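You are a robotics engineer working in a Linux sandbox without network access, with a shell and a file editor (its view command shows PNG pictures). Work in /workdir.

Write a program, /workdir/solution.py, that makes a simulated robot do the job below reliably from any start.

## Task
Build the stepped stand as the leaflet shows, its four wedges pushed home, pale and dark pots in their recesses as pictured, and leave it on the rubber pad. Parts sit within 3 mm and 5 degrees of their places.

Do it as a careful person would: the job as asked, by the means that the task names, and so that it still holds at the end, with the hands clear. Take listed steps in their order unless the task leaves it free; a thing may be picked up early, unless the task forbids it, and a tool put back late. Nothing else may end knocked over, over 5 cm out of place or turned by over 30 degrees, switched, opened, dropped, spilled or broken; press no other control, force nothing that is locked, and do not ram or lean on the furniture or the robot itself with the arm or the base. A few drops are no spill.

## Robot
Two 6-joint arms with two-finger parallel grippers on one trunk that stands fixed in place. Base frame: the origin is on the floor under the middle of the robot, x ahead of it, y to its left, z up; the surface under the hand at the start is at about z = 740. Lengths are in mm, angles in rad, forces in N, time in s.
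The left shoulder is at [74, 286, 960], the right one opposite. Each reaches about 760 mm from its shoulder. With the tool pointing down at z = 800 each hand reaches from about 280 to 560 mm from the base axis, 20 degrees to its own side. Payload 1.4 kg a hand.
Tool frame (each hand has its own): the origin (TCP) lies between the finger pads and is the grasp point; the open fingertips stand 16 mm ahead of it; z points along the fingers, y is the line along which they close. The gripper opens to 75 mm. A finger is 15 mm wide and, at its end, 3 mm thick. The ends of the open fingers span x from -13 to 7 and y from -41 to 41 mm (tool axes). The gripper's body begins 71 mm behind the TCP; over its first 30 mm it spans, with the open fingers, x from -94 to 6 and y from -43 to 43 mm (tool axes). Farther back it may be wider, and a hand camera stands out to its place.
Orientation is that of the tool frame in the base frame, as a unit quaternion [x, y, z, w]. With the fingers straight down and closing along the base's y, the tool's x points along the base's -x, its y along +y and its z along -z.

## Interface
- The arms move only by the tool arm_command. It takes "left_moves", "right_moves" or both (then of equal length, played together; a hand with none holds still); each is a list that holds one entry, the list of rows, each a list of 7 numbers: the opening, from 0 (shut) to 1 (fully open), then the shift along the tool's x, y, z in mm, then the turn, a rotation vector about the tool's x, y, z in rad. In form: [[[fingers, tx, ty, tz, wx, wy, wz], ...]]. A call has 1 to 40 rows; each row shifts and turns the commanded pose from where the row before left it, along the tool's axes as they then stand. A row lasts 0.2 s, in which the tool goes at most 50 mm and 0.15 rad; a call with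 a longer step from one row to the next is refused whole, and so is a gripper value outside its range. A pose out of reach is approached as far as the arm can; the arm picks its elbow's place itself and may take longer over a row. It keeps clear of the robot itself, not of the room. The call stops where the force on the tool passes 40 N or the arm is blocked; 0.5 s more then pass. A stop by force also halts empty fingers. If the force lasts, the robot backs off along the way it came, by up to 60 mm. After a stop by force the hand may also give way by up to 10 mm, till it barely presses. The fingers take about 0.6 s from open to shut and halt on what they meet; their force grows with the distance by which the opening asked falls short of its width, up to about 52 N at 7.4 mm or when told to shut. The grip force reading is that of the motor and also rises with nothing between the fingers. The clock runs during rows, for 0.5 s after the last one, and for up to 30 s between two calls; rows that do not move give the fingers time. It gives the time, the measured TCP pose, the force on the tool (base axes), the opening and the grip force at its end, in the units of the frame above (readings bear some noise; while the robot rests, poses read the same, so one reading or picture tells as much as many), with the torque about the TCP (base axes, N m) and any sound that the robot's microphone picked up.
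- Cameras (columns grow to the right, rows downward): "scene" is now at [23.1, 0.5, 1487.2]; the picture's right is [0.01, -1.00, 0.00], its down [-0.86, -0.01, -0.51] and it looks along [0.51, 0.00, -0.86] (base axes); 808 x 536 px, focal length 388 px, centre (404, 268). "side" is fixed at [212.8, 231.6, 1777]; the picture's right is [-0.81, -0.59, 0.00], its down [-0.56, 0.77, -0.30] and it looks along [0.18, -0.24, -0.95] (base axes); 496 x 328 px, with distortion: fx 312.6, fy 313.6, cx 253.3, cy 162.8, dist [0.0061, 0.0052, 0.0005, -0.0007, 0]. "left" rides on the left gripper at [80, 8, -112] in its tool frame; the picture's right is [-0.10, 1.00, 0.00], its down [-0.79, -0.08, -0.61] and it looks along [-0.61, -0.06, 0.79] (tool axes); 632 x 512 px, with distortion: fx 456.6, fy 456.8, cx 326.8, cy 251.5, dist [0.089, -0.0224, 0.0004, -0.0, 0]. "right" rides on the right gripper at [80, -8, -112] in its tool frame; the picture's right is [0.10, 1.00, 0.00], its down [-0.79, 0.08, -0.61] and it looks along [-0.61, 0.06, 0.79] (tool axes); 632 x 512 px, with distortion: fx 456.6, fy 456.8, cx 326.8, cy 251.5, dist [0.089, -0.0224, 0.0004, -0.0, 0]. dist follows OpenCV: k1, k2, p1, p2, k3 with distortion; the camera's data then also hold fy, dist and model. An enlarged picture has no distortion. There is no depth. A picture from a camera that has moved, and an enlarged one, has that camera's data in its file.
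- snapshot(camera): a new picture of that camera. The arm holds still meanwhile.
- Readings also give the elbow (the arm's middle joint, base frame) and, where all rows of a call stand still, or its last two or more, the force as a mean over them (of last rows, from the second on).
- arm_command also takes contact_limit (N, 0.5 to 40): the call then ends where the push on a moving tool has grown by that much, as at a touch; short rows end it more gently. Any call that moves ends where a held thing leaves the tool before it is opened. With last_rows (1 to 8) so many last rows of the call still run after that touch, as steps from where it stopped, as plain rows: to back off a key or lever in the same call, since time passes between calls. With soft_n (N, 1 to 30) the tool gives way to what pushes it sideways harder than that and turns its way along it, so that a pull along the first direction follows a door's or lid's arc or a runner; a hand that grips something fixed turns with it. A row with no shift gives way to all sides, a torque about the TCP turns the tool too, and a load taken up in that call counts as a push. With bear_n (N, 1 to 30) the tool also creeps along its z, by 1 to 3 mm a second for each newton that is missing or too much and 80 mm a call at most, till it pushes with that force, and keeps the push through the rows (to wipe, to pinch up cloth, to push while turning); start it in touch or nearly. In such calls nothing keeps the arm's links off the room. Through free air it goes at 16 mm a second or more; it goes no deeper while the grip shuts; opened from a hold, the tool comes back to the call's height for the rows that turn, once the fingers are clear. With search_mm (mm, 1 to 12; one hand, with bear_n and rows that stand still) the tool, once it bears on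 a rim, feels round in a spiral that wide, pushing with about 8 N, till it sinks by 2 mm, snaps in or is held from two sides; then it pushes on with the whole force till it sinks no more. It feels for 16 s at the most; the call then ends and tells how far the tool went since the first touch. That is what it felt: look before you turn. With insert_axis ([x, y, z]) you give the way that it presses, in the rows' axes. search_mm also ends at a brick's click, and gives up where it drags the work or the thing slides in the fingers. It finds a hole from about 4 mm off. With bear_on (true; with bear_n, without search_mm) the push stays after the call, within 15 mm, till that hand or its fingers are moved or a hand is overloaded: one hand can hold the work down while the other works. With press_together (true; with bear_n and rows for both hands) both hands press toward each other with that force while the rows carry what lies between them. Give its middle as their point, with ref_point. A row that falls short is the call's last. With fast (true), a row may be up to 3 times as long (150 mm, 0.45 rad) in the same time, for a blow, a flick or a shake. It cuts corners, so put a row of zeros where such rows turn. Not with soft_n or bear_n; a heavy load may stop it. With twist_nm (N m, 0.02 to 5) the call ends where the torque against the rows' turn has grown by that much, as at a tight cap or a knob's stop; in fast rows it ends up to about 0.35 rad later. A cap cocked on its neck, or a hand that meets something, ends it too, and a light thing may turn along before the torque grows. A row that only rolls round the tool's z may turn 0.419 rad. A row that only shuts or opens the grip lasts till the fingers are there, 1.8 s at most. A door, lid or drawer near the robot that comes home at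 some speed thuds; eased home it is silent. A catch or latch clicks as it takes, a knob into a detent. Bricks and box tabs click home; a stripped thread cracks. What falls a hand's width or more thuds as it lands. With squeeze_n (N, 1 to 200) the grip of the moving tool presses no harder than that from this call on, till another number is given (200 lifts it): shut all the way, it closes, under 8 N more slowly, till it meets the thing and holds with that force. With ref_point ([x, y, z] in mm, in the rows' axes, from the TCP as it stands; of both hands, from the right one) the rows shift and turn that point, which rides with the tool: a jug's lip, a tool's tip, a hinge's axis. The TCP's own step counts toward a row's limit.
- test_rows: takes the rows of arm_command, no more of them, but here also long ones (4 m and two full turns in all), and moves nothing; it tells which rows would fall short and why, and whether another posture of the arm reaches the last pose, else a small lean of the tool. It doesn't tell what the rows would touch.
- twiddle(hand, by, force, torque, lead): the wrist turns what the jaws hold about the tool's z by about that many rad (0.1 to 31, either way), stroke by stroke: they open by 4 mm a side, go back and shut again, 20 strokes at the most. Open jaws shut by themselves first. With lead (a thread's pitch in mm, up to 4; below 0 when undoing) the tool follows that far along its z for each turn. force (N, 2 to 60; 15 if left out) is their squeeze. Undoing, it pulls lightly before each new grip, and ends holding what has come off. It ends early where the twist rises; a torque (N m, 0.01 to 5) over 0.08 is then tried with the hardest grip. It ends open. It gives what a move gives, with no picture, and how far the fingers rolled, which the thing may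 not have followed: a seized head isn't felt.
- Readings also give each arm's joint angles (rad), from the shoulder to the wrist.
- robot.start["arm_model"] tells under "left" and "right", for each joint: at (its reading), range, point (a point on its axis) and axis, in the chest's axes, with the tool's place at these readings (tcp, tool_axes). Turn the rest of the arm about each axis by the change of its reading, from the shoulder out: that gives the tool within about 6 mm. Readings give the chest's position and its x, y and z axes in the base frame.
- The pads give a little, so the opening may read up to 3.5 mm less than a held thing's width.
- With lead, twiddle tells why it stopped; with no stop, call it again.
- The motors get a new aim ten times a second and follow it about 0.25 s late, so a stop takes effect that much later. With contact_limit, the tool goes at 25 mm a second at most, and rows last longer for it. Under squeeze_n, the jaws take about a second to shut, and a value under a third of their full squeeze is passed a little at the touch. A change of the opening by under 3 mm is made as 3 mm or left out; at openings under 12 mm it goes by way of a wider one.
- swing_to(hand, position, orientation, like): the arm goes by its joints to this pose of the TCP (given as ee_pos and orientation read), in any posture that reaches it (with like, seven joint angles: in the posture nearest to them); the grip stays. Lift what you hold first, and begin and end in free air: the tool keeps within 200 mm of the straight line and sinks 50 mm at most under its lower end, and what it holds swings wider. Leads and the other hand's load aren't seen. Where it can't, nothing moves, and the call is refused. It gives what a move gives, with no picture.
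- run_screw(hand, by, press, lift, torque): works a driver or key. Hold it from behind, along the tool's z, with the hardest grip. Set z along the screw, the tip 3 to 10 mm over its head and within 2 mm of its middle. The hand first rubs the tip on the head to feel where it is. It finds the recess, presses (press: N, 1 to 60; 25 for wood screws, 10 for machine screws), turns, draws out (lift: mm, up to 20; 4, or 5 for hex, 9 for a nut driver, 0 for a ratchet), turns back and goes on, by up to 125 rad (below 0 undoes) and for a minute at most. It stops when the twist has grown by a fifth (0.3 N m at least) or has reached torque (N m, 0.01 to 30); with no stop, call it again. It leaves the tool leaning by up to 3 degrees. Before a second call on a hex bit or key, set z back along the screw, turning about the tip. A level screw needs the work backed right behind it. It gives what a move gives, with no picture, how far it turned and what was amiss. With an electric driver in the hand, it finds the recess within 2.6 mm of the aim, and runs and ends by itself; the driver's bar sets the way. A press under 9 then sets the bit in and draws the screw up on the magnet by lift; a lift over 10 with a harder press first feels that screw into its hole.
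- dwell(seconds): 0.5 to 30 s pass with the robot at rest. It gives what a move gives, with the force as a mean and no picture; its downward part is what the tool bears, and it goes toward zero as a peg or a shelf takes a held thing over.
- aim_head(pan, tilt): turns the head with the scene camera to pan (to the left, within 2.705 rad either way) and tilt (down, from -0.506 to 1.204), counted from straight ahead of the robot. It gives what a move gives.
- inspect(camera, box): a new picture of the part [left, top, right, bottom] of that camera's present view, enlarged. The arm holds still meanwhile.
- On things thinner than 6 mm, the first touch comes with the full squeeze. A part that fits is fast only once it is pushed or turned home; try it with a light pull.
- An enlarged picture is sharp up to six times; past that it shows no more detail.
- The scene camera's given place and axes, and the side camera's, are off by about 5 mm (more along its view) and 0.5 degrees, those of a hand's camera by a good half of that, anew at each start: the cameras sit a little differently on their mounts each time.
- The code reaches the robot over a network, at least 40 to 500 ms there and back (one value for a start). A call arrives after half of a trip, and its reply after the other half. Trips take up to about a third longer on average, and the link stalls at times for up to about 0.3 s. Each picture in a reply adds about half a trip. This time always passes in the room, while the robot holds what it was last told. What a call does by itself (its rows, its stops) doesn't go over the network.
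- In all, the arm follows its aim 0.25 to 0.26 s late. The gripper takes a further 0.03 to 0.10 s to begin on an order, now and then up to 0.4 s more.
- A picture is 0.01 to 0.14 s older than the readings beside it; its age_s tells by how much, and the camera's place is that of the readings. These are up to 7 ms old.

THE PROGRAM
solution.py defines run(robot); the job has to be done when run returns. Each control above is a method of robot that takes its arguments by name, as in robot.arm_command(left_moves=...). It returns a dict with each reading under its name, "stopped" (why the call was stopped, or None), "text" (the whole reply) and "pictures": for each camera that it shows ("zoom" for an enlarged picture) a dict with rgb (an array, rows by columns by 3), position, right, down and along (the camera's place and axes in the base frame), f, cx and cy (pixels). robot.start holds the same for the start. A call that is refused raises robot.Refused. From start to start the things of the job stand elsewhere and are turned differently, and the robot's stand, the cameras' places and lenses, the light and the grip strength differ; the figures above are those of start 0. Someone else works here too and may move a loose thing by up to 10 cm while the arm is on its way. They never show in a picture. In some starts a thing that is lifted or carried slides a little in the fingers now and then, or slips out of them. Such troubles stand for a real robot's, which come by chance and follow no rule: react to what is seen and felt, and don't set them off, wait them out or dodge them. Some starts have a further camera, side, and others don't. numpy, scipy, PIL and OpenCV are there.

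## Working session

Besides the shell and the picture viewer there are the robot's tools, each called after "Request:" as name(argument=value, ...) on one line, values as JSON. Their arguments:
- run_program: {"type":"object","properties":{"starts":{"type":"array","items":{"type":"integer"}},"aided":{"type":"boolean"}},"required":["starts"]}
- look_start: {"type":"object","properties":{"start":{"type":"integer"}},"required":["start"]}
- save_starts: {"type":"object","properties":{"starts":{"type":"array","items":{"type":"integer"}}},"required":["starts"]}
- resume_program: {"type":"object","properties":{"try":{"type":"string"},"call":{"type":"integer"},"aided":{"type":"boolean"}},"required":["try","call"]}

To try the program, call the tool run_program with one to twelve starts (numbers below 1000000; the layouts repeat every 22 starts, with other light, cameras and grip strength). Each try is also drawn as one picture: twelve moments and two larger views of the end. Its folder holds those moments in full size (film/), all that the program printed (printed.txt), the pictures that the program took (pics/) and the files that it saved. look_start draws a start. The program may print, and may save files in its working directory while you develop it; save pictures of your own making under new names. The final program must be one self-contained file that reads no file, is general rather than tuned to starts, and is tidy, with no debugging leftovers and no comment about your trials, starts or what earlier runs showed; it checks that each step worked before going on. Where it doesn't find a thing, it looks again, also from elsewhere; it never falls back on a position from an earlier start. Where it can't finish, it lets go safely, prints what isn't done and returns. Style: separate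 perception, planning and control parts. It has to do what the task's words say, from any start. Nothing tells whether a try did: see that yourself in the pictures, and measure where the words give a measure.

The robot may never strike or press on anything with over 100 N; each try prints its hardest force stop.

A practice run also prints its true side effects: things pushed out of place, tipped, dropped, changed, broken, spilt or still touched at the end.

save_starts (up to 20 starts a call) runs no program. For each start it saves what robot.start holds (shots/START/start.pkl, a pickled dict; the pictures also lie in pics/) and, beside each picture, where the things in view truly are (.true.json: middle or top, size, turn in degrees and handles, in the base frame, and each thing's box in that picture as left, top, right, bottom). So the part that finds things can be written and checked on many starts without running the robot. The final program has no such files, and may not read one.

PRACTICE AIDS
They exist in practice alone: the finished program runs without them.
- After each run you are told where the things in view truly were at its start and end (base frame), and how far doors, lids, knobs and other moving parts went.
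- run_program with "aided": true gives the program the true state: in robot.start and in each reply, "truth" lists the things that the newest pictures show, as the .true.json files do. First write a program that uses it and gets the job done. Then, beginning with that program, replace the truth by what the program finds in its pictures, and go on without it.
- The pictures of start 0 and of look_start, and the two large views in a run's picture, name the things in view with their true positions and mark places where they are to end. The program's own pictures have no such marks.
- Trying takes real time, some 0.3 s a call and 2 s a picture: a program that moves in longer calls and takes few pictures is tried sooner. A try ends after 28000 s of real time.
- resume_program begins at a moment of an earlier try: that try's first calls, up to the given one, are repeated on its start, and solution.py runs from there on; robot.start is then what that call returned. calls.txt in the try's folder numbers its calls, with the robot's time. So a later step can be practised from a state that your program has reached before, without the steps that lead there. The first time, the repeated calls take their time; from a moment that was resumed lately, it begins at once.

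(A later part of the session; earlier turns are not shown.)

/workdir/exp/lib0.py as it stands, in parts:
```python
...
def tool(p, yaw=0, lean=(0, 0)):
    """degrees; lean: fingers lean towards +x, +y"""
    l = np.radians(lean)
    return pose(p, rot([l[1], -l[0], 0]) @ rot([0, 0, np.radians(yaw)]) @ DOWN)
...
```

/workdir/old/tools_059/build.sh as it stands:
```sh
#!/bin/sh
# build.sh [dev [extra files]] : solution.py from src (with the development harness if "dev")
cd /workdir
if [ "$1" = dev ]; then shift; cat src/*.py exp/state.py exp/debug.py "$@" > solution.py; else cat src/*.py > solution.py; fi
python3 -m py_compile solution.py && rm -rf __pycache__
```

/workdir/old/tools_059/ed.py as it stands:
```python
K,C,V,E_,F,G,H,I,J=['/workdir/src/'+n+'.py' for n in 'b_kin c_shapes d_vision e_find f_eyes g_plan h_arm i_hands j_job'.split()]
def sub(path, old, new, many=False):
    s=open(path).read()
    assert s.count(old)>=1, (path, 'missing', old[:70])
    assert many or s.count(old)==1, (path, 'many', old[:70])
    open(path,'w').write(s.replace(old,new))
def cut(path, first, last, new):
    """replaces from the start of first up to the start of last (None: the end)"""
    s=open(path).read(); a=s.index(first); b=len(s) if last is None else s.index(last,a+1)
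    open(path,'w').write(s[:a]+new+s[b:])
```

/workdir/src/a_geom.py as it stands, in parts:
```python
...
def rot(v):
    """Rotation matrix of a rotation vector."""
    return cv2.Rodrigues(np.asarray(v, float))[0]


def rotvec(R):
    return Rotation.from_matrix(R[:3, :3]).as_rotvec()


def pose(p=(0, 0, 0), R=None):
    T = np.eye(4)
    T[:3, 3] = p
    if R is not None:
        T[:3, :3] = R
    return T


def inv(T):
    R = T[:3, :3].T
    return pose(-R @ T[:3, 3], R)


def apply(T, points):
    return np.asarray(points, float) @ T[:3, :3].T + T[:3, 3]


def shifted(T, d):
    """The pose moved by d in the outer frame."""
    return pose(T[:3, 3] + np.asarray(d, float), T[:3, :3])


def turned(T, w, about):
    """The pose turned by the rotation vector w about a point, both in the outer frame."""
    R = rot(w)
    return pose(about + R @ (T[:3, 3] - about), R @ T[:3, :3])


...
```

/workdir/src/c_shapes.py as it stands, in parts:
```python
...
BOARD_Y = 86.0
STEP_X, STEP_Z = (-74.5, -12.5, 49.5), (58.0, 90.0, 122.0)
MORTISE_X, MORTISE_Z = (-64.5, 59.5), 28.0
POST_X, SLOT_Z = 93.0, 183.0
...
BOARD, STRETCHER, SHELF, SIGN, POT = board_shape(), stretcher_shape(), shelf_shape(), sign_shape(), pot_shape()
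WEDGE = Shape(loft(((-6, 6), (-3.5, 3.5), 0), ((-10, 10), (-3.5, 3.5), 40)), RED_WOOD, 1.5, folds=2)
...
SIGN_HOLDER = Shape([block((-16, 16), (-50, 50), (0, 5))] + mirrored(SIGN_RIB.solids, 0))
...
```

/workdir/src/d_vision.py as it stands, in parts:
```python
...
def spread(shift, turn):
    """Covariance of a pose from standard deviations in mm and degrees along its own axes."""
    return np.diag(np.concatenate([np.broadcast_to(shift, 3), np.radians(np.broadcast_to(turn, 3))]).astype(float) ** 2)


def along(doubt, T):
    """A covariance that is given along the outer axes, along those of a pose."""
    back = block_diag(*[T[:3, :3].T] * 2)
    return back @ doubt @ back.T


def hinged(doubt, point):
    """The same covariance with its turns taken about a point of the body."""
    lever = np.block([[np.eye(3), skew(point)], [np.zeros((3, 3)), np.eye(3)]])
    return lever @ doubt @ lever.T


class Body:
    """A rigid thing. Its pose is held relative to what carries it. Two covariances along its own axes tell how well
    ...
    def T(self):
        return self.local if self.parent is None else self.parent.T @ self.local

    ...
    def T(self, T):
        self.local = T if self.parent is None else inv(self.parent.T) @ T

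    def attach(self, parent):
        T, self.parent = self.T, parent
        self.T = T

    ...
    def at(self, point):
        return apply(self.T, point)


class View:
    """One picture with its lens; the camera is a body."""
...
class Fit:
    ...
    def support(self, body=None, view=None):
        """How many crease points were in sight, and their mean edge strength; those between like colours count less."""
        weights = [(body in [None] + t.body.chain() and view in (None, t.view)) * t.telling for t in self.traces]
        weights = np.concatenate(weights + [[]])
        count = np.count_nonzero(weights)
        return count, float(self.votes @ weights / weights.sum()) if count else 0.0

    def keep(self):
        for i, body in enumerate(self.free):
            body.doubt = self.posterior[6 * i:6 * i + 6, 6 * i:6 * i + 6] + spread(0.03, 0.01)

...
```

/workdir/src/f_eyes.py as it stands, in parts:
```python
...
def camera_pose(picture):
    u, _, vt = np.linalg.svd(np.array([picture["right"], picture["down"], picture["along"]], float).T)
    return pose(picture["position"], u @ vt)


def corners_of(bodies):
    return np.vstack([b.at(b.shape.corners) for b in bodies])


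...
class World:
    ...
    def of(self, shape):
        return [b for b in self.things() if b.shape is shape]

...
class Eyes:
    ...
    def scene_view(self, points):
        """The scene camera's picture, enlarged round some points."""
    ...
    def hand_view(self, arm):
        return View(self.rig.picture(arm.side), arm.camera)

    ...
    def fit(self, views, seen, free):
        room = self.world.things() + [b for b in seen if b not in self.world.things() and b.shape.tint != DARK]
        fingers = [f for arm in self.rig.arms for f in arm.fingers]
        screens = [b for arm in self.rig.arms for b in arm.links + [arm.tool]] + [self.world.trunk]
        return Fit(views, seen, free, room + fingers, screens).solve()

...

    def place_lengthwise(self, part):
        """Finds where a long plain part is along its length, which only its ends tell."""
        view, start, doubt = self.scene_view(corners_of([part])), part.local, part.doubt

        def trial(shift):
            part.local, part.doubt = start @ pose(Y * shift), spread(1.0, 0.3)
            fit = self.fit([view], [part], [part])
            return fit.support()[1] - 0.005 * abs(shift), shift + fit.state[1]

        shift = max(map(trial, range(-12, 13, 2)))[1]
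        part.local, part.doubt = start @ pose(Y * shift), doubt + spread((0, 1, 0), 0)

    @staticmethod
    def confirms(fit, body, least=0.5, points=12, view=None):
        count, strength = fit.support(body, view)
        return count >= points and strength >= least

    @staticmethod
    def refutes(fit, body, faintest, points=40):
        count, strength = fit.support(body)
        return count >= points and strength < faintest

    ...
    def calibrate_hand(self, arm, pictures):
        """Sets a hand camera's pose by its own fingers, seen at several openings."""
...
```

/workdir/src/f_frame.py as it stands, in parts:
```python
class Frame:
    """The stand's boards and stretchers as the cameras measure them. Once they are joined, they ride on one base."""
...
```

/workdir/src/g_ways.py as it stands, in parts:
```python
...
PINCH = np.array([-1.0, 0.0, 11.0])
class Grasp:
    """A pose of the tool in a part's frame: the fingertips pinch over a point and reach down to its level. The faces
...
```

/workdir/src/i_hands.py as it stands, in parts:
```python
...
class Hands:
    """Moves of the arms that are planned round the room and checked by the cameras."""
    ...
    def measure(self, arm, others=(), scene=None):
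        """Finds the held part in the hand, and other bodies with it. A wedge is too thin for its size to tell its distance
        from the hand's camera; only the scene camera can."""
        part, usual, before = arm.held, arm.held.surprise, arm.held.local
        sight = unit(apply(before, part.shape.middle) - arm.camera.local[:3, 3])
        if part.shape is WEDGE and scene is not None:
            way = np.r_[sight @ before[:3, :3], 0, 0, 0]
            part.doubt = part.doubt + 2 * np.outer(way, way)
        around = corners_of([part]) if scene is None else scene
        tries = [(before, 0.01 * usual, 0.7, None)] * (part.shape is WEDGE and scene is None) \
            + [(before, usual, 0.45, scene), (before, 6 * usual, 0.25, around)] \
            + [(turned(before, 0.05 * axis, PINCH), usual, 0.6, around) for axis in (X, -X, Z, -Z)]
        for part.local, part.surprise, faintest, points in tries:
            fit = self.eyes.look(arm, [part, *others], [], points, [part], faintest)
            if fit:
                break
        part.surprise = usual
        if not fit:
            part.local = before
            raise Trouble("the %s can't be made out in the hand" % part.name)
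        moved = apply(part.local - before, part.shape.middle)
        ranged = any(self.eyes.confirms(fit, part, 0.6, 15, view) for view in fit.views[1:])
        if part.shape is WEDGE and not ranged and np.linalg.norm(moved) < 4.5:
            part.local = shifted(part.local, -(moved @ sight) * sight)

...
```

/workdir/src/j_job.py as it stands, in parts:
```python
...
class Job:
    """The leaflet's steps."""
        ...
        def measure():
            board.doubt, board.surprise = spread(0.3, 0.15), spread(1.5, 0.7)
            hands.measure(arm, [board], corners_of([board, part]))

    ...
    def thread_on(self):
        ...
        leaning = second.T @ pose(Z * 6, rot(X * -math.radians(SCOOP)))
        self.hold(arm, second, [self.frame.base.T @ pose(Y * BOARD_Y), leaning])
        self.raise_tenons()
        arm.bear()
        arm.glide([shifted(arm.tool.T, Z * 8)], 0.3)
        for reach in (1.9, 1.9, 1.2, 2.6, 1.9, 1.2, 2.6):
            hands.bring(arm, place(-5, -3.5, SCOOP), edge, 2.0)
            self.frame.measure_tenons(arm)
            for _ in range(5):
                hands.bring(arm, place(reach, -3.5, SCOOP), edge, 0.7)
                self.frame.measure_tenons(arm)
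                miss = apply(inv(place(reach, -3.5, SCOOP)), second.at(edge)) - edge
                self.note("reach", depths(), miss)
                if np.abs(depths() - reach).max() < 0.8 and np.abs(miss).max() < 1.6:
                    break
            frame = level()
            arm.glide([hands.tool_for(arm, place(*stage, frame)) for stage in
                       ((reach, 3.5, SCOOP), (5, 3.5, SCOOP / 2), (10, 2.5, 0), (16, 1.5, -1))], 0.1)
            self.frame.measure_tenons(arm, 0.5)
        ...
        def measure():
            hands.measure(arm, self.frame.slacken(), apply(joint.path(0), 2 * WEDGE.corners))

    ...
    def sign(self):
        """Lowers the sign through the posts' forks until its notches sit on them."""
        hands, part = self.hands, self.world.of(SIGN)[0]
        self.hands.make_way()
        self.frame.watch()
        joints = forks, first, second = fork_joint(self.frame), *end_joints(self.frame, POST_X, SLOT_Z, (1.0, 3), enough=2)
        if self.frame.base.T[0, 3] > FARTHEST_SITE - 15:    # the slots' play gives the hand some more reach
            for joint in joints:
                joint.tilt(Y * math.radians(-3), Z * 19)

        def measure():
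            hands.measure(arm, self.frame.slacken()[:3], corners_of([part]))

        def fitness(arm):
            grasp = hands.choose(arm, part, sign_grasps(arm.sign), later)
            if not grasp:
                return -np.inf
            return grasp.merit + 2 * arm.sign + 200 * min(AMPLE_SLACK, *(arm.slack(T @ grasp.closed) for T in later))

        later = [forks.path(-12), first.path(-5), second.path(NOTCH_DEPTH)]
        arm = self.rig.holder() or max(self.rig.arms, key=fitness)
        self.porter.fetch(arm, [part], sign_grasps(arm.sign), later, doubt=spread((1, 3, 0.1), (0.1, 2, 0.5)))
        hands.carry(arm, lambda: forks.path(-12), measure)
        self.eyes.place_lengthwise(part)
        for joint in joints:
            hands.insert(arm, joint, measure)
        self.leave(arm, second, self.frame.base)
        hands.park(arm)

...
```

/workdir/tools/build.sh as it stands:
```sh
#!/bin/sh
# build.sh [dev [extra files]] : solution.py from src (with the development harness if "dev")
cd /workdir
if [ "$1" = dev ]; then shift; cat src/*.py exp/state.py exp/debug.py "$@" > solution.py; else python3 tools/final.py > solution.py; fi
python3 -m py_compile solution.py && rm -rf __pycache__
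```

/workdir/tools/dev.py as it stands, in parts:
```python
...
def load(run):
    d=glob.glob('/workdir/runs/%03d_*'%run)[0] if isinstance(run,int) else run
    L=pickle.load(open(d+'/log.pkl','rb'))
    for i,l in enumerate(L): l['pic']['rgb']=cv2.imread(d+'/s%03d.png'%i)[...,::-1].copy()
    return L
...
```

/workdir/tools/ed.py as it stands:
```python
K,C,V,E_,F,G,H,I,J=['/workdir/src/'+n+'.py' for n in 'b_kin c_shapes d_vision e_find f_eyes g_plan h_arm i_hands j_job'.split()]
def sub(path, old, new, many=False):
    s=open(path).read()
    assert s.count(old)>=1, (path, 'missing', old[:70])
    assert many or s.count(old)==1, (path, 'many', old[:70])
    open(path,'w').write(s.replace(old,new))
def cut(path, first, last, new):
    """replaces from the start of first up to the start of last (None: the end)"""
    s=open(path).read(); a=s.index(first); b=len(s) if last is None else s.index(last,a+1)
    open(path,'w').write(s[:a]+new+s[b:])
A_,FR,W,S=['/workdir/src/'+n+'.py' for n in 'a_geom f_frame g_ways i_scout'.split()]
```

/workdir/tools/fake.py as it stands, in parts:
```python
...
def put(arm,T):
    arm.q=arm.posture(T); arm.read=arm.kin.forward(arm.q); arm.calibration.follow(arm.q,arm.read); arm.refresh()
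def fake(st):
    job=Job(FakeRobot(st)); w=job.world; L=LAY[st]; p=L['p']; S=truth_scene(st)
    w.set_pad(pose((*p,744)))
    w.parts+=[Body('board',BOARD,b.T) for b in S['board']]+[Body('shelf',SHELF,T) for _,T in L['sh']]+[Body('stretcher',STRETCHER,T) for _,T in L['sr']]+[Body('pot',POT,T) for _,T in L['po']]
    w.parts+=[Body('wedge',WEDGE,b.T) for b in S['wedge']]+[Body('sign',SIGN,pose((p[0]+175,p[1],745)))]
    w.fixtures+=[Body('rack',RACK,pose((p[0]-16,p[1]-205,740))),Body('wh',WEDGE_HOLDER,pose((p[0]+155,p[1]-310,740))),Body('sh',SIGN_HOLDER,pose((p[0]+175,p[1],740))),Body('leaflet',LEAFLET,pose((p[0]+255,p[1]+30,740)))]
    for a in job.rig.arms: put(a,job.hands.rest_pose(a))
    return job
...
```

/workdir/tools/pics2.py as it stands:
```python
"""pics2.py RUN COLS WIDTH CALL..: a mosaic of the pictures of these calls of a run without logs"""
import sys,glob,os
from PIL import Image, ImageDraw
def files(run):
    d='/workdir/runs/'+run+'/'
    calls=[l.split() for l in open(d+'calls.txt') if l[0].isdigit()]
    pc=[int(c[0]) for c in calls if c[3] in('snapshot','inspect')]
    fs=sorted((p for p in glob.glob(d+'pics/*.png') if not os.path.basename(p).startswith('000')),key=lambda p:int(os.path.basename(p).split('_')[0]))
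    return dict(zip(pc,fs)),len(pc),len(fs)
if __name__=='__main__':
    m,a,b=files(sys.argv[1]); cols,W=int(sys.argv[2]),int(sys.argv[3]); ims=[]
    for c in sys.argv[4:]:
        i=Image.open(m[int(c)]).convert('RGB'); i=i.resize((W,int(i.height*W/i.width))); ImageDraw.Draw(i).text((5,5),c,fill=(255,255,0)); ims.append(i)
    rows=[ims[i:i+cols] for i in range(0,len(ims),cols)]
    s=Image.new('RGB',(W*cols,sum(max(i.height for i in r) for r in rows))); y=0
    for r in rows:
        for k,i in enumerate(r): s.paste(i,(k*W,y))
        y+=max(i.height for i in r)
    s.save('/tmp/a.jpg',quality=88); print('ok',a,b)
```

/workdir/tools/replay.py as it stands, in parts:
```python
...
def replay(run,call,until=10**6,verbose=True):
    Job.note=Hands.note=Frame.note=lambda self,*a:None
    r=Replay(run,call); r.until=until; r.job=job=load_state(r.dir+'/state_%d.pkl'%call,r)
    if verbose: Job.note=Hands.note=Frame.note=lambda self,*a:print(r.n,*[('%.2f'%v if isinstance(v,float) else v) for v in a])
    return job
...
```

```bash
cd /workdir && tools/build.sh dev && cd tools && cat > r_tmp.py <<'E'
from fake import *
import pics2,builtins
builtins.TRUE=lambda w:''
np.set_printoptions(precision=1,suppress=True)
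def pic(m,c):
    p=json.load(open(m[c][:-4]+'.json')); p['rgb']=cv2.imread(m[c])[...,::-1].copy(); return p
m,_,_=pics2.files('070_start215')
job=fake(17); w=job.world; eyes=job.eyes
b1,b2=w.of(BOARD); b1.T=pose((352,-151,744)); 
for s,x in zip(w.of(STRETCHER),(287,410)): s.T=pose((x,-66,763),rot(X*-0.096))
for c in (197,202):
  for y0,tilt in ((72,0),(72,4),(72,8),(80,0),(64,0)):
    b2.T=pose((352,y0,744),rot(X*math.radians(tilt))); b2.doubt=spread((3,4,0.1),(3,0.1,1.5))
    cam=Body('cam',None,camera_pose(pic(m,c)),doubt=spread(6,2.5))
    v=View(pic(m,c),cam)
    seen=[w.pad]+w.of(SIGN)+w.of(SIGN_HOLDER)+w.of(SHELF)+w.of(STRETCHER)
    for _ in range(2):
        cam.doubt=spread(6,2.5); eyes.fit([v],seen,[cam]).keep()
    f=eyes.fit([v],seen+[b2],[cam,b2])
    print(c,y0,tilt,'cam',cam.T[:3,3],'board',b2.T[:3,3],np.degrees(rotvec(b2.T)),'%d %.2f'%f.support(b2),'%d %.2f'%f.support())
# sign
for run,st,cs in (('070_start214',16,(925,926,928)),('070_start223',3,(917,))):
  m,_,_=pics2.files(run)
  job=fake(st); w=job.world; eyes=job.eyes; sign=w.of(SIGN)[0]; T0=sign.T
  for c in cs:
    res=[]
    for dx,dz,ry,rz,rx in itertools.product((-4,0,4),(15,24),(-4,0,4),(-2,0,2),(0,)):
        cam=Body('cam',None,camera_pose(pic(m,c)),doubt=spread(0.1,0.1)); v=View(pic(m,c),cam)
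        sign.T=T0@pose((dx,0,dz),rot(np.radians([rx,ry,rz]))); sign.doubt=spread((3,4,3),(3,3,2))
        f=eyes.fit([v],[sign],[sign]); res.append((f.support(sign)[1],f.support(sign)[0],sign.T[:3,3]-T0[:3,3],np.degrees(rotvec(sign.T))))
    res.sort(key=lambda r:-r[0])
    for r in res[:3]+res[27:28]: print(run[-3:],c,'%.2f %d'%r[:2],*r[2:])
E
timeout 200 python3 r_tmp.py 2>&1 | tail -40; for s in 131 153 135 207 202; do grep -m1 -A30 "> lift left 25" <(sed -n '/STATE sign/,$p' ../runs/069_start$s/log.txt) | grep "fit" | cut -c1-190 | sed -n '1,2p'; done
```

```text
197 72 0 cam [252.8  98.1 940.5] board [356.5  75.  744. ] [-0.2  0.  -0.1] 159 0.76 503 0.82
197 72 4 cam [253.1  98.7 939.6] board [355.9  75.5 744.2] [-0.3  0.  -0.3] 157 0.75 501 0.82
197 72 8 cam [253.1  99.2 938.9] board [353.4  71.1 743.9] [ 3.7 -0.1  2.4] 201 0.23 514 0.62
197 80 0 cam [252.8  98.1 940.4] board [356.5  75.1 744. ] [-0.2  0.  -0.1] 159 0.76 503 0.82
197 64 0 cam [253.2  99.  939.5] board [353.4  63.6 744. ] [-0.7 -0.  -0.7] 165 0.26 487 0.66
202 72 0 cam [253.2  73.2 919.7] board [348.6  71.7 744. ] [ 0.8 -0.  -0.9] 108 0.22 500 0.62
202 72 4 cam [253.2  73.  919.6] board [357.5  75.  744.2] [12.2  0.  -0.2] 188 0.64 535 0.77
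202 72 8 cam [253.2  73.2 919.4] board [357.2  75.2 744.5] [12.2  0.  -0.3] 192 0.64 538 0.77
202 80 0 cam [253.3  73.5 919.5] board [354.5  75.2 744. ] [ 1.4 -0.   0.6] 115 0.17 505 0.58
202 64 0 cam [253.1  72.7 919.9] board [350.4  68.5 744. ] [ 0.8 -0.   0.8] 118 0.20 505 0.62
214 925 0.73 33 [ 2.8 -0.   9.8] [ 2.1 -1.3  0.1]
214 925 0.72 73 [ 3.2  3.  14. ] [ 3.8 -1.9 -0.1]
214 925 0.71 70 [ 3.1  2.5 13.2] [ 3.4 -1.6 -0. ]
214 925 0.47 69 [-2.1  4.5 14. ] [ 5.  -0.4 -2.8]
214 926 0.77 35 [ 2.8  1.  10. ] [ 2.2 -1.   0.1]
214 926 0.75 68 [ 3.2  2.9 13.2] [ 3.3 -1.5 -0. ]
214 926 0.72 31 [ 2.8 -0.5  9.5] [ 2.  -1.4  0.2]
214 926 0.41 84 [-2.9 -2.1 25.4] [-2.  -2.4 -0. ]
214 928 0.77 65 [ 2.9  2.7 11.4] [ 2.7 -1.1 -0. ]
214 928 0.73 34 [ 2.8  2.  12. ] [ 0.9 -0.6  0.1]
214 928 0.70 33 [ 2.7  0.9 11.2] [ 0.9 -0.8  0.1]
214 928 0.42 45 [ 3.3 -2.5 14.9] [ 1.   1.3 -0.5]
223 917 0.88 71 [ 2.9  8.9 16.2] [ 1.7  4.9 -1.6]
223 917 0.85 80 [ 2.9  8.6 16.5] [ 1.6  5.  -1.5]
223 917 0.81 71 [ 2.8  4.5 15.5] [ 1.9  3.2 -1.7]
223 917 0.69 80 [ 4.8  8.  23.5] [-1.3  5.1 -0.9]
```

```bash
cd /workdir && python3 tools/pics2.py 070_start214 3 480 946 968 1056 947 969 1057 && cp /tmp/a.jpg /tmp/b214.jpg; grep -n "^SIGN\b\|^SIGN =\|SIGN = " -A3 src/c_shapes.py | cut -c1-170; grep -n "^PINCH" src/*.py; grep -n "def fork_joint" -A12 src/g_ways.py; for s in 131 153 135 207 202; do sed -n '/STATE sign/,$p' runs/069_start$s/log.txt | grep -m1 -A12 "> lift" | grep "fit" | cut -c1-190 | sed -n '1p'; done
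```

```text
ok 419 419
src/g_ways.py:5:PINCH = np.array([-1.0, 0.0, 11.0])
176:def fork_joint(frame):
177-    """The forks on the boards' posts, which lead the sign to its slots."""
178-    return Joint(lambda depth: frame.bridge(POST_X, SLOT_Z + 22, (depth, depth)), 16, frame.base.T[:3, 0], (1.5, 4),
179-                 push=(0, 0), enough=4)
180-
181-
182-def recess_joint(frame, shelf, side):
183-    return Joint(lambda depth: shelf.T @ pose((0, side * RECESS_Y, 10 - depth)), 4.5, frame.base.T[:3, 1], (1.6, 2.4),
184-                 push=(0, 1), rock=(2.5, 2.5), enough=0.8)
185-
186-
187-def in_mortise(x, depth, up, droop):
188-    """A stretcher's pose in the first board's frame: so deep in a mortise, so far over its floor, its far end drooping."""
```

View /tmp/b214.jpg

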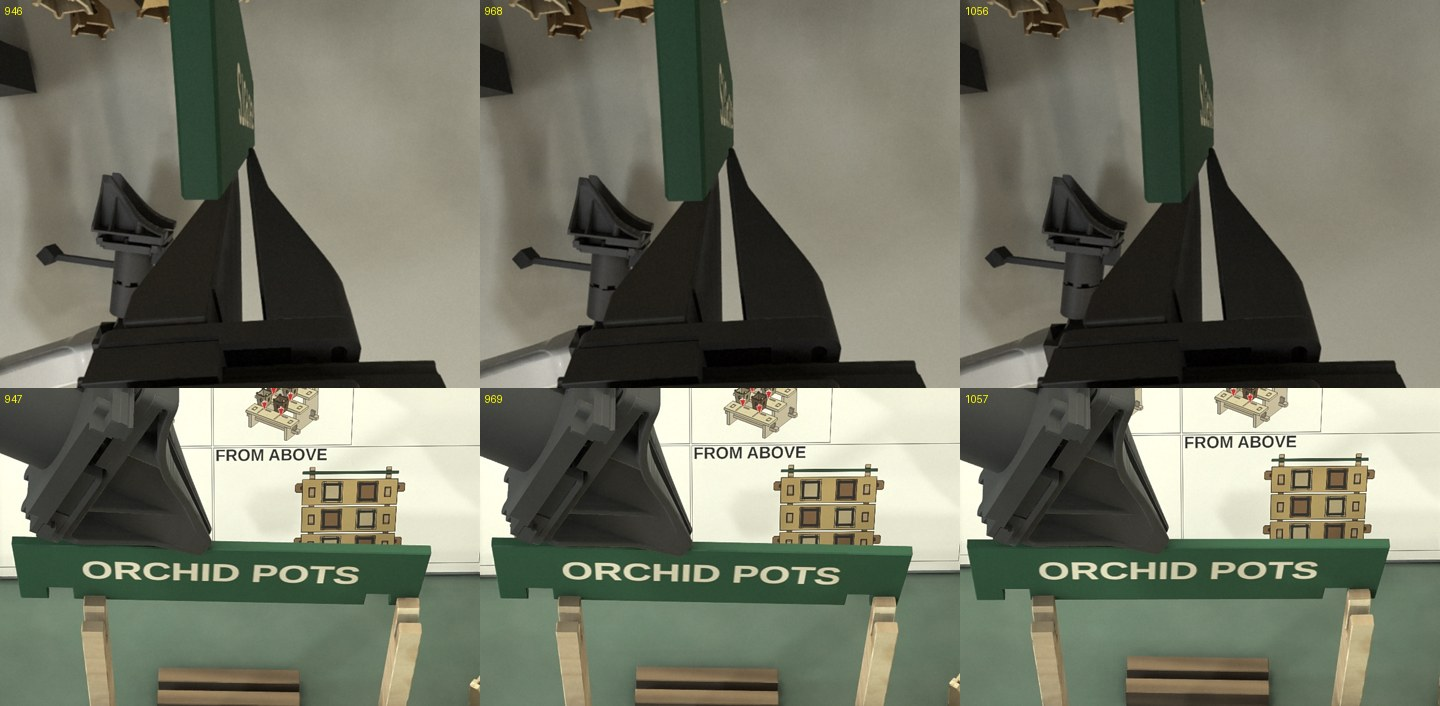

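```bash
cd /workdir && sed -n 60,84p src/h_arm.py; cd tools && cat > r_214.py <<'E'
from fake import *
import pics2,builtins
builtins.TRUE=lambda w:''
Job.note=Hands.note=Frame.note=lambda *a:None
np.set_printoptions(precision=1,suppress=True)
m,_,_=pics2.files('070_start214')
def pic(c):
    p=json.load(open(m[c][:-4]+'.json')); p['rgb']=cv2.imread(m[c])[...,::-1].copy(); return p
job=fake(16); w=job.world; eyes=job.eyes; arm=job.left; H=job.hands
S=pose((391,-7.5,744),rot(Z*math.radians(2.8)))
for b,s in zip(w.of(BOARD),(-1,1)): b.T=S@pose(Y*s*BOARD_Y)
for b,x in zip(w.of(STRETCHER),MORTISE_X): b.T=S@pose((x,0,27))
for b,x,z in zip(w.of(SHELF),STEP_X,STEP_Z): b.T=S@pose((x,0,z))
w.parts=[b for b in w.parts if b.shape not in (WEDGE,)]
sign=w.of(SIGN)[0]
eyes.head=Body('head',None,camera_pose(pic(911)),doubt=spread((5,5,8),0.5))
for _ in range(3):
    eyes.head.doubt=spread((5,5,8),0.5)
    f=eyes.fit([View(pic(911),eyes.head)],[w.pad]+w.of(BOARD)+w.of(SHELF)+w.of(POT),[eyes.head]); f.keep()
print('head',f.support())
def setup(hc,sc,guess):
    arm.opening=5.0; cam0=arm.camera.local
    put(arm,camera_pose(pic(hc))@inv(cam0))
    for _ in range(2):
        arm.camera.doubt=spread(2,0.6); eyes.calibrate_hand(arm,[(pic(hc),5.0)])
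    views=[View(pic(hc),arm.camera),View(pic(sc),eyes.head)]
    best=None; T0=arm.tool.T
    for d in itertools.product((-5,0,5),(-6,0,6),(-8,0,8)):
        sign.attach(None); sign.T=shifted(guess,d); sign.doubt=spread(4,2)
        f=eyes.fit(views[1:],[sign],[sign])
        if not best or f.support()[1]>best[0]: best=f.support()[1],sign.T
    sign.T=best[1]; print('scene',best[0],sign.T[:3,3],np.degrees(rotvec(sign.T)))
    b2=None
    for d in itertools.product((-6,0,6),(-10,0,10),(-6,0,6)):
        arm.tool.T=shifted(T0,d); arm.tool.doubt=spread(5,2.5); sign.T=best[1]; sign.doubt=spread(1,0.7)
        f=eyes.fit(views,[sign]+w.of(POT),[arm.tool,sign])
        if not b2 or f.support(sign)[1]>b2[0]: b2=f.support(sign)[1],sign.T,arm.tool.T,f.support(sign,views[0]),f.support(sign,views[1]),f.support(None,views[0])
    sign.T,arm.tool.T=b2[1:3]; sign.attach(arm.tool); arm.held=sign
    print('both',b2[0],b2[3:], 'pinch in sign',apply(inv(sign.local),PINCH),'tool off',arm.tool.T[:3,3]-T0[:3,3])
    eyes.hand_view=lambda a:views[0]; eyes.scene_view=lambda p:views[1]
    T1=arm.tool.T
    def refresh(): arm.tool.T=T1
    arm.refresh=refresh; arm.calibration.tool_doubt=lambda:spread(1.5,0.4); arm.calibration.learn=lambda *a:None
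    return sign.local
def trial(true,errs,lengthwise=True):
    for e,up in errs:
        sign.local=true@pose((0,e,up)); sign.surprise=hinged(along(spread((4,0.5,4),(1.2,6,1.2)),sign.local),apply(inv(sign.local),PINCH)); sign.doubt=spread(0.4,0.6)+0.02*sign.surprise
        try: H.measure(arm); r=(inv(true)@sign.local)[:3,3]
        except Trouble: r='FAIL'
        if lengthwise: eyes.place_lengthwise(sign)
        print(e,up,r,'->',(inv(true)@sign.local)[:3,3],flush=True)
if __name__=='__main__':
    true=setup(946,947,S@pose((POST_X,17,SLOT_Z+34)))
    trial(true,[(e,0) for e in (-24,-18,-12,-6,0,6,12,18)])
E
timeout 280 python3 r_214.py 2>&1 | tail -20
```

```text
        self.lead, self.sense, self.friction = np.zeros(6), np.zeros(6), np.array([2.5, 3.5, 2, 2.5, 3, 3.5]) / 1000

    def take_in(self, reply):
        self.angles = reply[self.side + "_joint angles"]
        self.q = np.array(self.angles)[[0, 1, 3, 4, 5, 6]]
        told = pose(reply[self.side + "_ee_pos"], Rotation.from_quat(reply[self.side + "_orientation"]).as_matrix())
        self.read = between(told, self.kin.forward(self.q), 0.5)
        self.opening = reply[self.side + "_opening"]
        self.force = np.array(reply[self.side + "_ft_force"])
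        self.calibration.follow(self.q, self.read)
        self.refresh()

    def refresh(self):
        self.tool.T = self.calibration.true_pose()
        for finger, (_, T) in zip(self.fingers, finger_poses(self.opening)):
            finger.local = T
        for link, frame, (_, T) in zip(self.links, self.kin.frames(self.q)[1:], self.link_solids):
            link.T = frame @ T

    def bodies(self):
        return [self.tool] + self.fingers + self.links

    def posture(self, T):
        return self.calibration.posture_for(T)

head (np.int64(1296), 0.48925851462435743)
scene 0.6975241642858224 [497.3  12.8 946.4] [ 0.9 -6.4  2.6]
both 0.8799148127784887 ((np.int64(51), 0.7131972290410034), (np.int64(127), 0.9041387352018839), (np.int64(113), 0.41281150109158465)) pinch in sign [-1.  -8.  51.7] tool off [-8.7 -2.4  0. ]
-24 0 [ -0.1 -23.1  -0.7] -> [ -0.1 -28.8  -0.8]
-18 0 [ -0.1 -17.   -0.7] -> [ -0.1 -17.2  -0.7]
-12 0 [ -0.  -13.1  -0.3] -> [ 0.  -0.  -0.2]
-6 0 [ -0.1 -13.6  -1.1] -> [-0.1 -0.  -1. ]
0 0 [ 0.  -0.3 -0.1] -> [ 0.   0.  -0.1]
6 0 [0.1 7.1 0.7] -> [0.1 0.  0.6]
12 0 [ 0.  12.   0.6] -> [0.1 0.  0.5]
18 0 [ 0.1 18.5  0.9] -> [ 0.  28.8  1.1]
```

```bash
cd /workdir/tools && python3 - <<'E'
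s=open('r_214.py').read()
a=s.index("    best=None; T0=arm.tool.T"); b=s.index("    eyes.hand_view=lambda")
new='''    T0=arm.tool.T; print('tool',T0[:3,3],'lean',np.degrees(np.arccos(-T0[2,2])))
    lean=5*round(np.degrees(np.arccos(-T0[2,2]))/5); res=[]; sign.attach(arm.tool); arm.held=sign
    for y,z,tl in itertools.product(range(0,45,5),(27,31),(-4,0,4)):
        sign.local=inv(Grasp((0,y,z),-Y,6,lean+tl).closed); sign.doubt=hinged(along(spread((2,0.5,2),(1.2,3,1.2)),sign.local),apply(inv(sign.local),PINCH))
        f=eyes.fit(views[:1],[sign],[sign]); res.append((f.support()[1],f.support()[0],sign.local,y,z,tl))
    res.sort(key=lambda r:-r[0])
    for r in res[:5]: print('hand %.2f %d'%r[:2],r[3:],apply(inv(r[2]),PINCH),np.degrees(rotvec(T0@r[2])))
    sign.local=L=res[0][2]; b2=None
    for d in itertools.product((-10,-5,0,5,10),(-12,-6,0,6,12),(-10,0,10)):
        arm.tool.T=shifted(T0,d); arm.tool.doubt=spread(5,2.5); sign.local=L; sign.doubt=spread(1,0.3)
        f=eyes.fit(views,[sign],[arm.tool,sign])
        if not b2 or f.support(sign)[1]>b2[0]: b2=f.support(sign)[1],sign.local,arm.tool.T,f.support(sign,views[0]),f.support(sign,views[1])
    sign.local,arm.tool.T=b2[1:3]
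    print('both',b2[0],b2[3:], 'pinch in sign',apply(inv(sign.local),PINCH),'tool off',arm.tool.T[:3,3]-T0[:3,3],sign.T[:3,3],np.degrees(rotvec(sign.T)))
'''
s=s[:a]+new+s[b:]
s=s.replace("for _ in range(3):\n    eyes.head.doubt=spread((5,5,8),0.5)\n","for _ in range(5):\n    eyes.head.doubt=spread((5,5,8),0.5)\n")
s=s.replace("w.parts=[b for b in w.parts if b.shape not in (WEDGE,)]","w.parts=[b for b in w.parts if b.shape not in (WEDGE,POT)]")
open('r_214.py','w').write(s)
E
timeout 280 python3 r_214.py 2>&1 | tail -20; grep -n "SIGN" ../src/c_shapes.py | head -3 | cut -c1-200;  grep -n "def sign_shape" -A8 ../src/c_shapes.py
```

```text
head (np.int64(1048), 0.5858884660741115)
tool [501.5  14.8 999.6] lean 57.592008833273134
hand 0.69 57 (35, 31, -4) [-0.6 35.1 42.4] [ 8.1 -8.8  1.3]
hand 0.68 57 (0, 31, -4) [-0.4  2.3 46.9] [ 2.5 -8.2  1.4]
hand 0.67 60 (30, 31, -4) [-1.1 31.3 45.4] [ 0.4 -8.1  0.9]
hand 0.62 66 (10, 31, -4) [ 0.7 10.8 37.9] [-2.2 -6.9  1.7]
hand 0.59 62 (40, 31, -4) [ 0.  42.1 37.4] [-4.8 -7.   0.7]
both 0.642021068114926 ((np.int64(42), 0.48896820759430987), (np.int64(126), 0.6766152078216404)) pinch in sign [-0.6 34.4 42.4] tool off [-8.2  9.6 -9. ] [502.1 -17.1 942.4] [ 3.5 -6.1  4.3]
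-24 0 FAIL -> [ -0.  -26.4   0. ]
-18 0 FAIL -> [  0.  -17.2   0. ]
-12 0 [ -0.1 -10.3  -0.8] -> [-0.1 -9.9 -0.8]
-6 0 [-0.  -6.5 -0.7] -> [-0.  -0.  -0.7]
0 0 [ 0.   0.1 -0.4] -> [ 0.   0.2 -0.4]
6 0 [ 0.3  6.1 -0.3] -> [ 0.3  0.2 -0.3]
12 0 [ 0.2 11.7 -0.2] -> [ 0.1 24.  -0.2]
18 0 [-1.1 28.  -0.6] -> [-1.1 28.8 -0.7]
175:BOARD, STRETCHER, SHELF, SIGN, POT = board_shape(), stretcher_shape(), shelf_shape(), sign_shape(), pot_shape()
185:SIGN_RIB = Shape([block((-16, -3.8), (-50, 50), (0, 16.7))])
186:SIGN_HOLDER = Shape([block((-16, 16), (-50, 50), (0, 5))] + mirrored(SIGN_RIB.solids, 0))
153:def sign_shape():
154-    x, z = (-3, 3), (0, NOTCH_DEPTH)
155-    return Shape([block(x, (-108, 108), (NOTCH_DEPTH, 45.3)), block(x, (7 - BOARD_Y, BOARD_Y - 7), z)]
156-                 + mirrored([block(x, (BOARD_Y + 7, 108), z)], 1), DEEP_GREEN)
157-
158-
159-def pot_shape():
160-    def half(z):
161-        return 18 + 6 * z / 55
```

```bash
cd /workdir && python3 - <<'E'
exec(open('/workdir/tools/ed.py').read())
s=open(F).read()
a=s.index('    def place_lengthwise(self, part):'); b=s.index('    @staticmethod\n    def confirms')
new='''    def place_lengthwise(self, part, reach=12, heights=(0,)):
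        """Finds where a long plain part is along its length, which only its ends tell, and at which of some heights."""
        view = self.scene_view(np.vstack([part.at(part.shape.corners + Y * side * (reach - 12)) for side in (1, -1)]))
        start, doubt = part.local, part.doubt

        def trial(shift, up):
            part.local, part.doubt = start @ pose((0, shift, up)), spread(1.0, 0.3) * reach / 12
            fit = self.fit([view], [part], [part])
            return fit.support()[1] - 0.06 * math.hypot(shift, up) / reach, shift + fit.state[1], up

        shift, up = max(itertools.starmap(trial, itertools.product(range(-reach, reach + 1, 2), heights)))[1:]
        part.local, part.doubt = start @ pose((0, shift, up)), doubt + spread((0, 1, 0), 0)

'''
open(F,'w').write(s[:a]+new+s[b:])
sub(I,'''        for part.local, part.surprise, faintest, points in tries:
            fit = self.eyes.look(arm, [part, *others], [], points, [part], faintest)
            if fit:
                break
''','''        for part.local, part.surprise, faintest, points in tries:
            fit = self.eyes.look(arm, [part, *others], [], points, [part], faintest)
            if fit:
                break
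        if not fit and part.shape in (SIGN, SHELF, STRETCHER):
            part.local, part.surprise = before, 3 * usual
            self.eyes.place_lengthwise(part, 30, (4, 0, -4, -8, -12))
            fit = self.eyes.look(arm, [part, *others], [], corners_of([part]), [part], 0.4)
''')
E
tools/build.sh dev; grep -h "STATE sign" runs/069_start{135,207,202,131,153}/log.txt | cut -c1-40; cd tools; cat > r_sg.py <<'E'
from replay import *
run,call=sys.argv[1],int(sys.argv[2])
job=replay(run,call,verbose=False); H,eyes=job.hands,job.eyes
class Stop(Exception): pass
om=Hands.measure; n=[0]
def meas(self,arm,others=(),scene=None):
    if scene is None: return om(self,arm,others,scene)
    views=[eyes.hand_view(arm),eyes.scene_view(scene)]
    eyes.hand_view=lambda a:views[0]; eyes.scene_view=lambda p:views[1]
    sign=arm.held; d0=sign.doubt; om(self,arm,others,scene); eyes.place_lengthwise(sign); om(self,arm,others,scene)
    arm.calibration.learn=lambda *a:None
    true,W=sign.local,sign.T; keep=[(b,b.local,b.doubt) for b in others]
    for e,up,rx in ((0,0,0),(-18,0,0),(18,0,0),(-17,10,0),(17,10,0),(-24,6,2),(24,10,-3),(0,11,0),(-10,11,3)):
        for b,l,d in keep: b.local,b.doubt=l,d
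        sign.local=turned(true@pose((0,e,up)),true[:3,0]*math.radians(rx),PINCH); sign.doubt=d0; t=time.time(); calls=[0]
        ol=eyes.look
        def look(*a,**k): calls[0]+=1; return ol(*a,**k)
        eyes.look=look
        try:
            om(self,arm,others,scene); r=(inv(W)@sign.T)[:3,3]; k=calls[0]; eyes.place_lengthwise(sign); om(self,arm,others,scene)
            print(run[-3:],e,up,rx,'looks',k,r,'->',(inv(W)@sign.T)[:3,3],np.degrees(rotvec(inv(W)@sign.T)),'%.0fs'%(time.time()-t),flush=True)
        except Trouble: print(run[-3:],e,up,rx,'FAIL',calls,(inv(W)@sign.T)[:3,3],flush=True)
        eyes.look=ol
    raise Stop
Hands.measure=meas
try: job.sign()
except Stop: pass
E
c1=$(grep -m1 "STATE sign" ../runs/069_start135/log.txt | sed 's/\[\([0-9]*\) .*/\1/'); c2=$(grep -m1 "STATE sign" ../runs/069_start202/log.txt | sed 's/\[\([0-9]*\) .*/\1/')
(timeout 250 python3 r_sg.py 069_start135 $c1 > /tmp/d1.txt 2>&1 & timeout 250 python3 r_sg.py 069_start202 $c2 > /tmp/d2.txt 2>&1; wait); tail -12 /tmp/d1.txt /tmp/d2.txt
```

```text
[863 1326s] STATE sign step 17
[741 1200s] STATE sign step 17
[874 1541s] STATE sign step 17
[951 1589s] STATE sign step 17
[964 1493s] STATE sign step 17
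tail: option used in invalid context -- 1
```

```bash
cat /tmp/d1.txt /tmp/d2.txt | cut -c1-160 | tail -n 24
```

```text
135 0 0 0 looks 1 [-0.  -0.2 -0. ] -> [-0.  -0.3 -0. ] [-0.  -0.1 -0. ] 2s
135 -18 0 0 looks 1 [  0.  -18.4   0.1] -> [-0.  -7.6  0. ] [-0.1 -0.3  0. ] 3s
135 18 0 0 looks 1 [-0.  17.5  0. ] -> [-0.  -0.8 -0.2] [ 0.1 -0.2  0. ] 3s
135 -17 10 0 looks 2 [  0.1 -25.9   0.8] -> [  0.1 -33.3   0.5] [-0.1 -0.2 -0.1] 4s
135 17 10 0 looks 7 [-0.  -0.3  0.1] -> [-0.  -0.3 -0. ] [-0.  -0.1 -0. ] 21s
135 -24 6 2 looks 1 [  0.1 -26.8   1.1] -> [  0.1 -33.4   0.6] [ 0.  -0.4 -0. ] 3s
135 24 10 -3 looks 7 [-0.  -0.9 -0.2] -> [-0.  -0.4 -0.1] [-0.  -0.2 -0. ] 13s
135 0 11 0 looks 2 [-0.6 -0.  11.3] -> [-0.7 -0.  11.4] [ 0.4  0.4 -0.2] 3s
135 -10 11 3 looks 2 [-2.  -6.4  3.9] -> [-0.3  0.3  2.5] [ 1.9 -0.6  0.5] 3s
202 0 0 0 looks 1 [-0. -0.  0.] -> [-0. -0.  0.] [-0. -0. -0.] 2s
202 -18 0 0 looks 1 [ -0.  -17.9   0.1] -> [ -0.1 -28.7   0.2] [-0.2 -0.1 -0.1] 3s
202 18 0 0 looks 1 [ 0.  17.7  0.1] -> [ 0.  28.8  0.1] [ 0.  -0.1  0.1] 2s
202 -17 10 0 looks 1 [-0.8 -9.7  5.9] -> [-0.  -1.8  1.4] [ 1.4 -0.9  0. ] 3s
202 17 10 0 looks 2 [ 0.4 27.   0.8] -> [ 0.1 28.9  0.2] [ 0.5 -0.   0.5] 4s
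202 -24 6 2 looks 2 [ -0.7 -15.3   3.1] -> [ -0.7 -28.5   1.4] [ 0.1 -0.1  0. ] 5s
202 24 10 -3 looks 1 [ 0.1 25.7  0.8] -> [ 0.1 28.7  0.2] [ 0.1 -0.1  0.1] 3s
202 0 11 0 looks 2 [0.3 1.  1.8] -> [ 0.1 -0.1  0.2] [-0.1  0.   0. ] 4s
202 -10 11 3 looks 2 [0.5 1.1 2.1] -> [0.2 0.1 0.6] [ 0.1 -0.   0.1] 4s
```

```bash
cd /workdir && python3 - <<'E'
exec(open('/workdir/tools/ed.py').read())
s=open(F).read()
a=s.index('    def place_lengthwise(self, part'); b=s.index('    @staticmethod\n    def confirms')
new='''    def place_lengthwise(self, part):
        """Finds where a long plain part is along its length, which only its ends tell, and whether it has slid down."""
        view = self.scene_view(np.vstack([part.at(part.shape.corners + Y * shift) for shift in (-20, 20)]))
        start, doubt = part.local, part.doubt

        def trial(shift, down):
            part.local, part.doubt = start @ pose((0, shift, -down)), spread((1.0, 1.2, 1.0 + (down > 0)), 0.3)
            fit = self.fit([view], [part], [part])
            return fit.support()[1] - 0.002 * abs(shift) - 0.08 * (down > 0), shift + fit.state[1], down

        shift, down = max(itertools.starmap(trial, itertools.product(np.linspace(-30, 30, 25), (0, 5, 10))))[1:]
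        part.local, part.doubt = start @ pose((0, shift, -down)), doubt + spread((0, 1, 0.2 * down), 0)

'''
open(F,'w').write(s[:a]+new+s[b:])
sub(I,"self.eyes.place_lengthwise(part, 30, (4, 0, -4, -8, -12))","self.eyes.place_lengthwise(part)")
E
tools/build.sh dev; cd tools; sed -i 's/for e,up,rx in ((0,0,0),(-18,0,0),(18,0,0),(-17,10,0),(17,10,0),(-24,6,2),(24,10,-3),(0,11,0),(-10,11,3)):/for e,up,rx in ((0,0,0),(-18,0,0),(-17,10,0),(17,10,0),(24,10,-3),(0,11,0))[:int(sys.argv[3])]:/' r_sg.py
sed -i 's/    sign=arm.held; d0=sign.doubt; om(self,arm,others,scene); eyes.place_lengthwise(sign); om(self,arm,others,scene)/    sign=arm.held; d0=sign.doubt; om(self,arm,others,scene); W0=sign.T; eyes.place_lengthwise(sign); print(run,"first",(inv(W0)@sign.T)[:3,3]); om(self,arm,others,scene)/' r_sg.py
( (timeout 200 python3 r_sg.py 069_start135 863 6; timeout 100 python3 r_sg.py 069_start207 741 2;  timeout 100 python3 r_sg.py 069_start153 964 2) > /tmp/d1.txt 2>&1 & (timeout 200 python3 r_sg.py 069_start202 874 6; timeout 100 python3 r_sg.py 069_start131 951 2; timeout 100 python3 r_214.py) > /tmp/d2.txt 2>&1; wait); cat /tmp/d1.txt /tmp/d2.txt | grep -v "^hand\|^head" | cut -c1-130
```

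```text
069_start135 first [-0. -0.  0.]
135 0 0 0 looks 1 [-0.  -0.2 -0. ] -> [-0.  -0.3 -0. ] [-0.  -0.1 -0. ] 8s
135 -18 0 0 looks 1 [  0.  -18.4   0.1] -> [-0.  -0.4  0. ] [-0.1 -0.2 -0. ] 8s
135 -17 10 0 looks 2 [  0.1 -25.9   0.8] -> [0.1 0.  0.3] [ 0.  -0.1 -0. ] 9s
135 17 10 0 looks 7 [-0.  -0.2 -0. ] -> [-0.  -0.3 -0. ] [-0.  -0.1 -0. ] 19s
135 24 10 -3 looks 6 [ 0.5 31.6  5.1] -> [ 0.2 -0.1 -0. ] [ 0.  -0.3  0. ] 12s
135 0 11 0 looks 2 [-0.6 -0.1 11.3] -> [-0.2 -0.4 -0.1] [-0.  0. -0.] 7s
069_start207 first [-0.   3.8 -0. ]
207 0 0 0 looks 1 [ 0.  -0.2 -0. ] -> [ 0.  -0.3 -0.1] [0. 0. 0.] 7s
207 -18 0 0 looks 1 [ -0.  -17.7   0. ] -> [-0.  -0.3 -0. ] [ 0. -0.  0.] 7s
069_start153 first [ 0.  -0.1  0. ]
153 0 0 0 looks 1 [-0.   0.1  0. ] -> [-0.   0.1  0. ] [ 0.  0. -0.] 8s
153 -18 0 0 looks 1 [ -0.  -18.    0.1] -> [-0.  0.  0.] [ 0.   0.1 -0. ] 8s
069_start202 first [ 0.  -0.1 -0. ]
202 0 0 0 looks 1 [-0. -0.  0.] -> [-0. -0.  0.] [-0. -0. -0.] 6s
202 -18 0 0 looks 1 [ -0.  -17.9   0.1] -> [-0. -0.  0.] [-0. -0. -0.] 7s
202 -17 10 0 looks 1 [-0.8 -9.7  5.9] -> [-0.7 -5.4 -3.4] [0.8 0.1 0.2] 9s
202 17 10 0 looks 2 [ 0.5 27.1  0.7] -> [ 0.4  0.  -0.2] [0.6 0.1 0.5] 8s
202 24 10 -3 looks 1 [ 0.1 25.7  0.8] -> [ 0.1 -0.1  0.1] [-0. -0.  0.] 8s
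202 0 11 0 looks 2 [0.3 0.9 1.8] -> [ 0.1 -0.1  0.2] [-0.1  0.   0. ] 8s
069_start131 first [-0. -0.  0.]
131 0 0 0 looks 1 [-0.  0.  0.] -> [-0.  0.  0.] [ 0.  0. -0.] 6s
131 -18 0 0 looks 2 [  0.  -17.7   0.1] -> [0. 0. 0.] [ 0.  0. -0.] 7s
tool [501.5  14.8 999.6] lean 57.592008833273134
both 0.642021068114926 ((np.int64(42), 0.48896820759430987), (np.int64(126), 0.6766152078216404)) pinch in sign [-0.6 34.4 42.4] t
-24 0 FAIL -> [ 0.  -0.1  0. ]
-18 0 FAIL -> [ 0.  -0.1 -0. ]
-12 0 [ -0.1 -10.3  -0.8] -> [-0.1  0.2 -0.7]
-6 0 [-0.  -6.5 -0.7] -> [-0.  -0.1 -0.7]
0 0 [ 0.   0.1 -0.4] -> [ 0.  28.9 -0.3]
6 0 [ 0.3  6.1 -0.3] -> [ 0.4 28.9 -0.3]
12 0 [ 0.2 11.7 -0.2] -> [ 0.1 28.9 -0.2]
18 0 [-1.1 28.  -0.6] -> [-1.1 28.8 -0.7]
```

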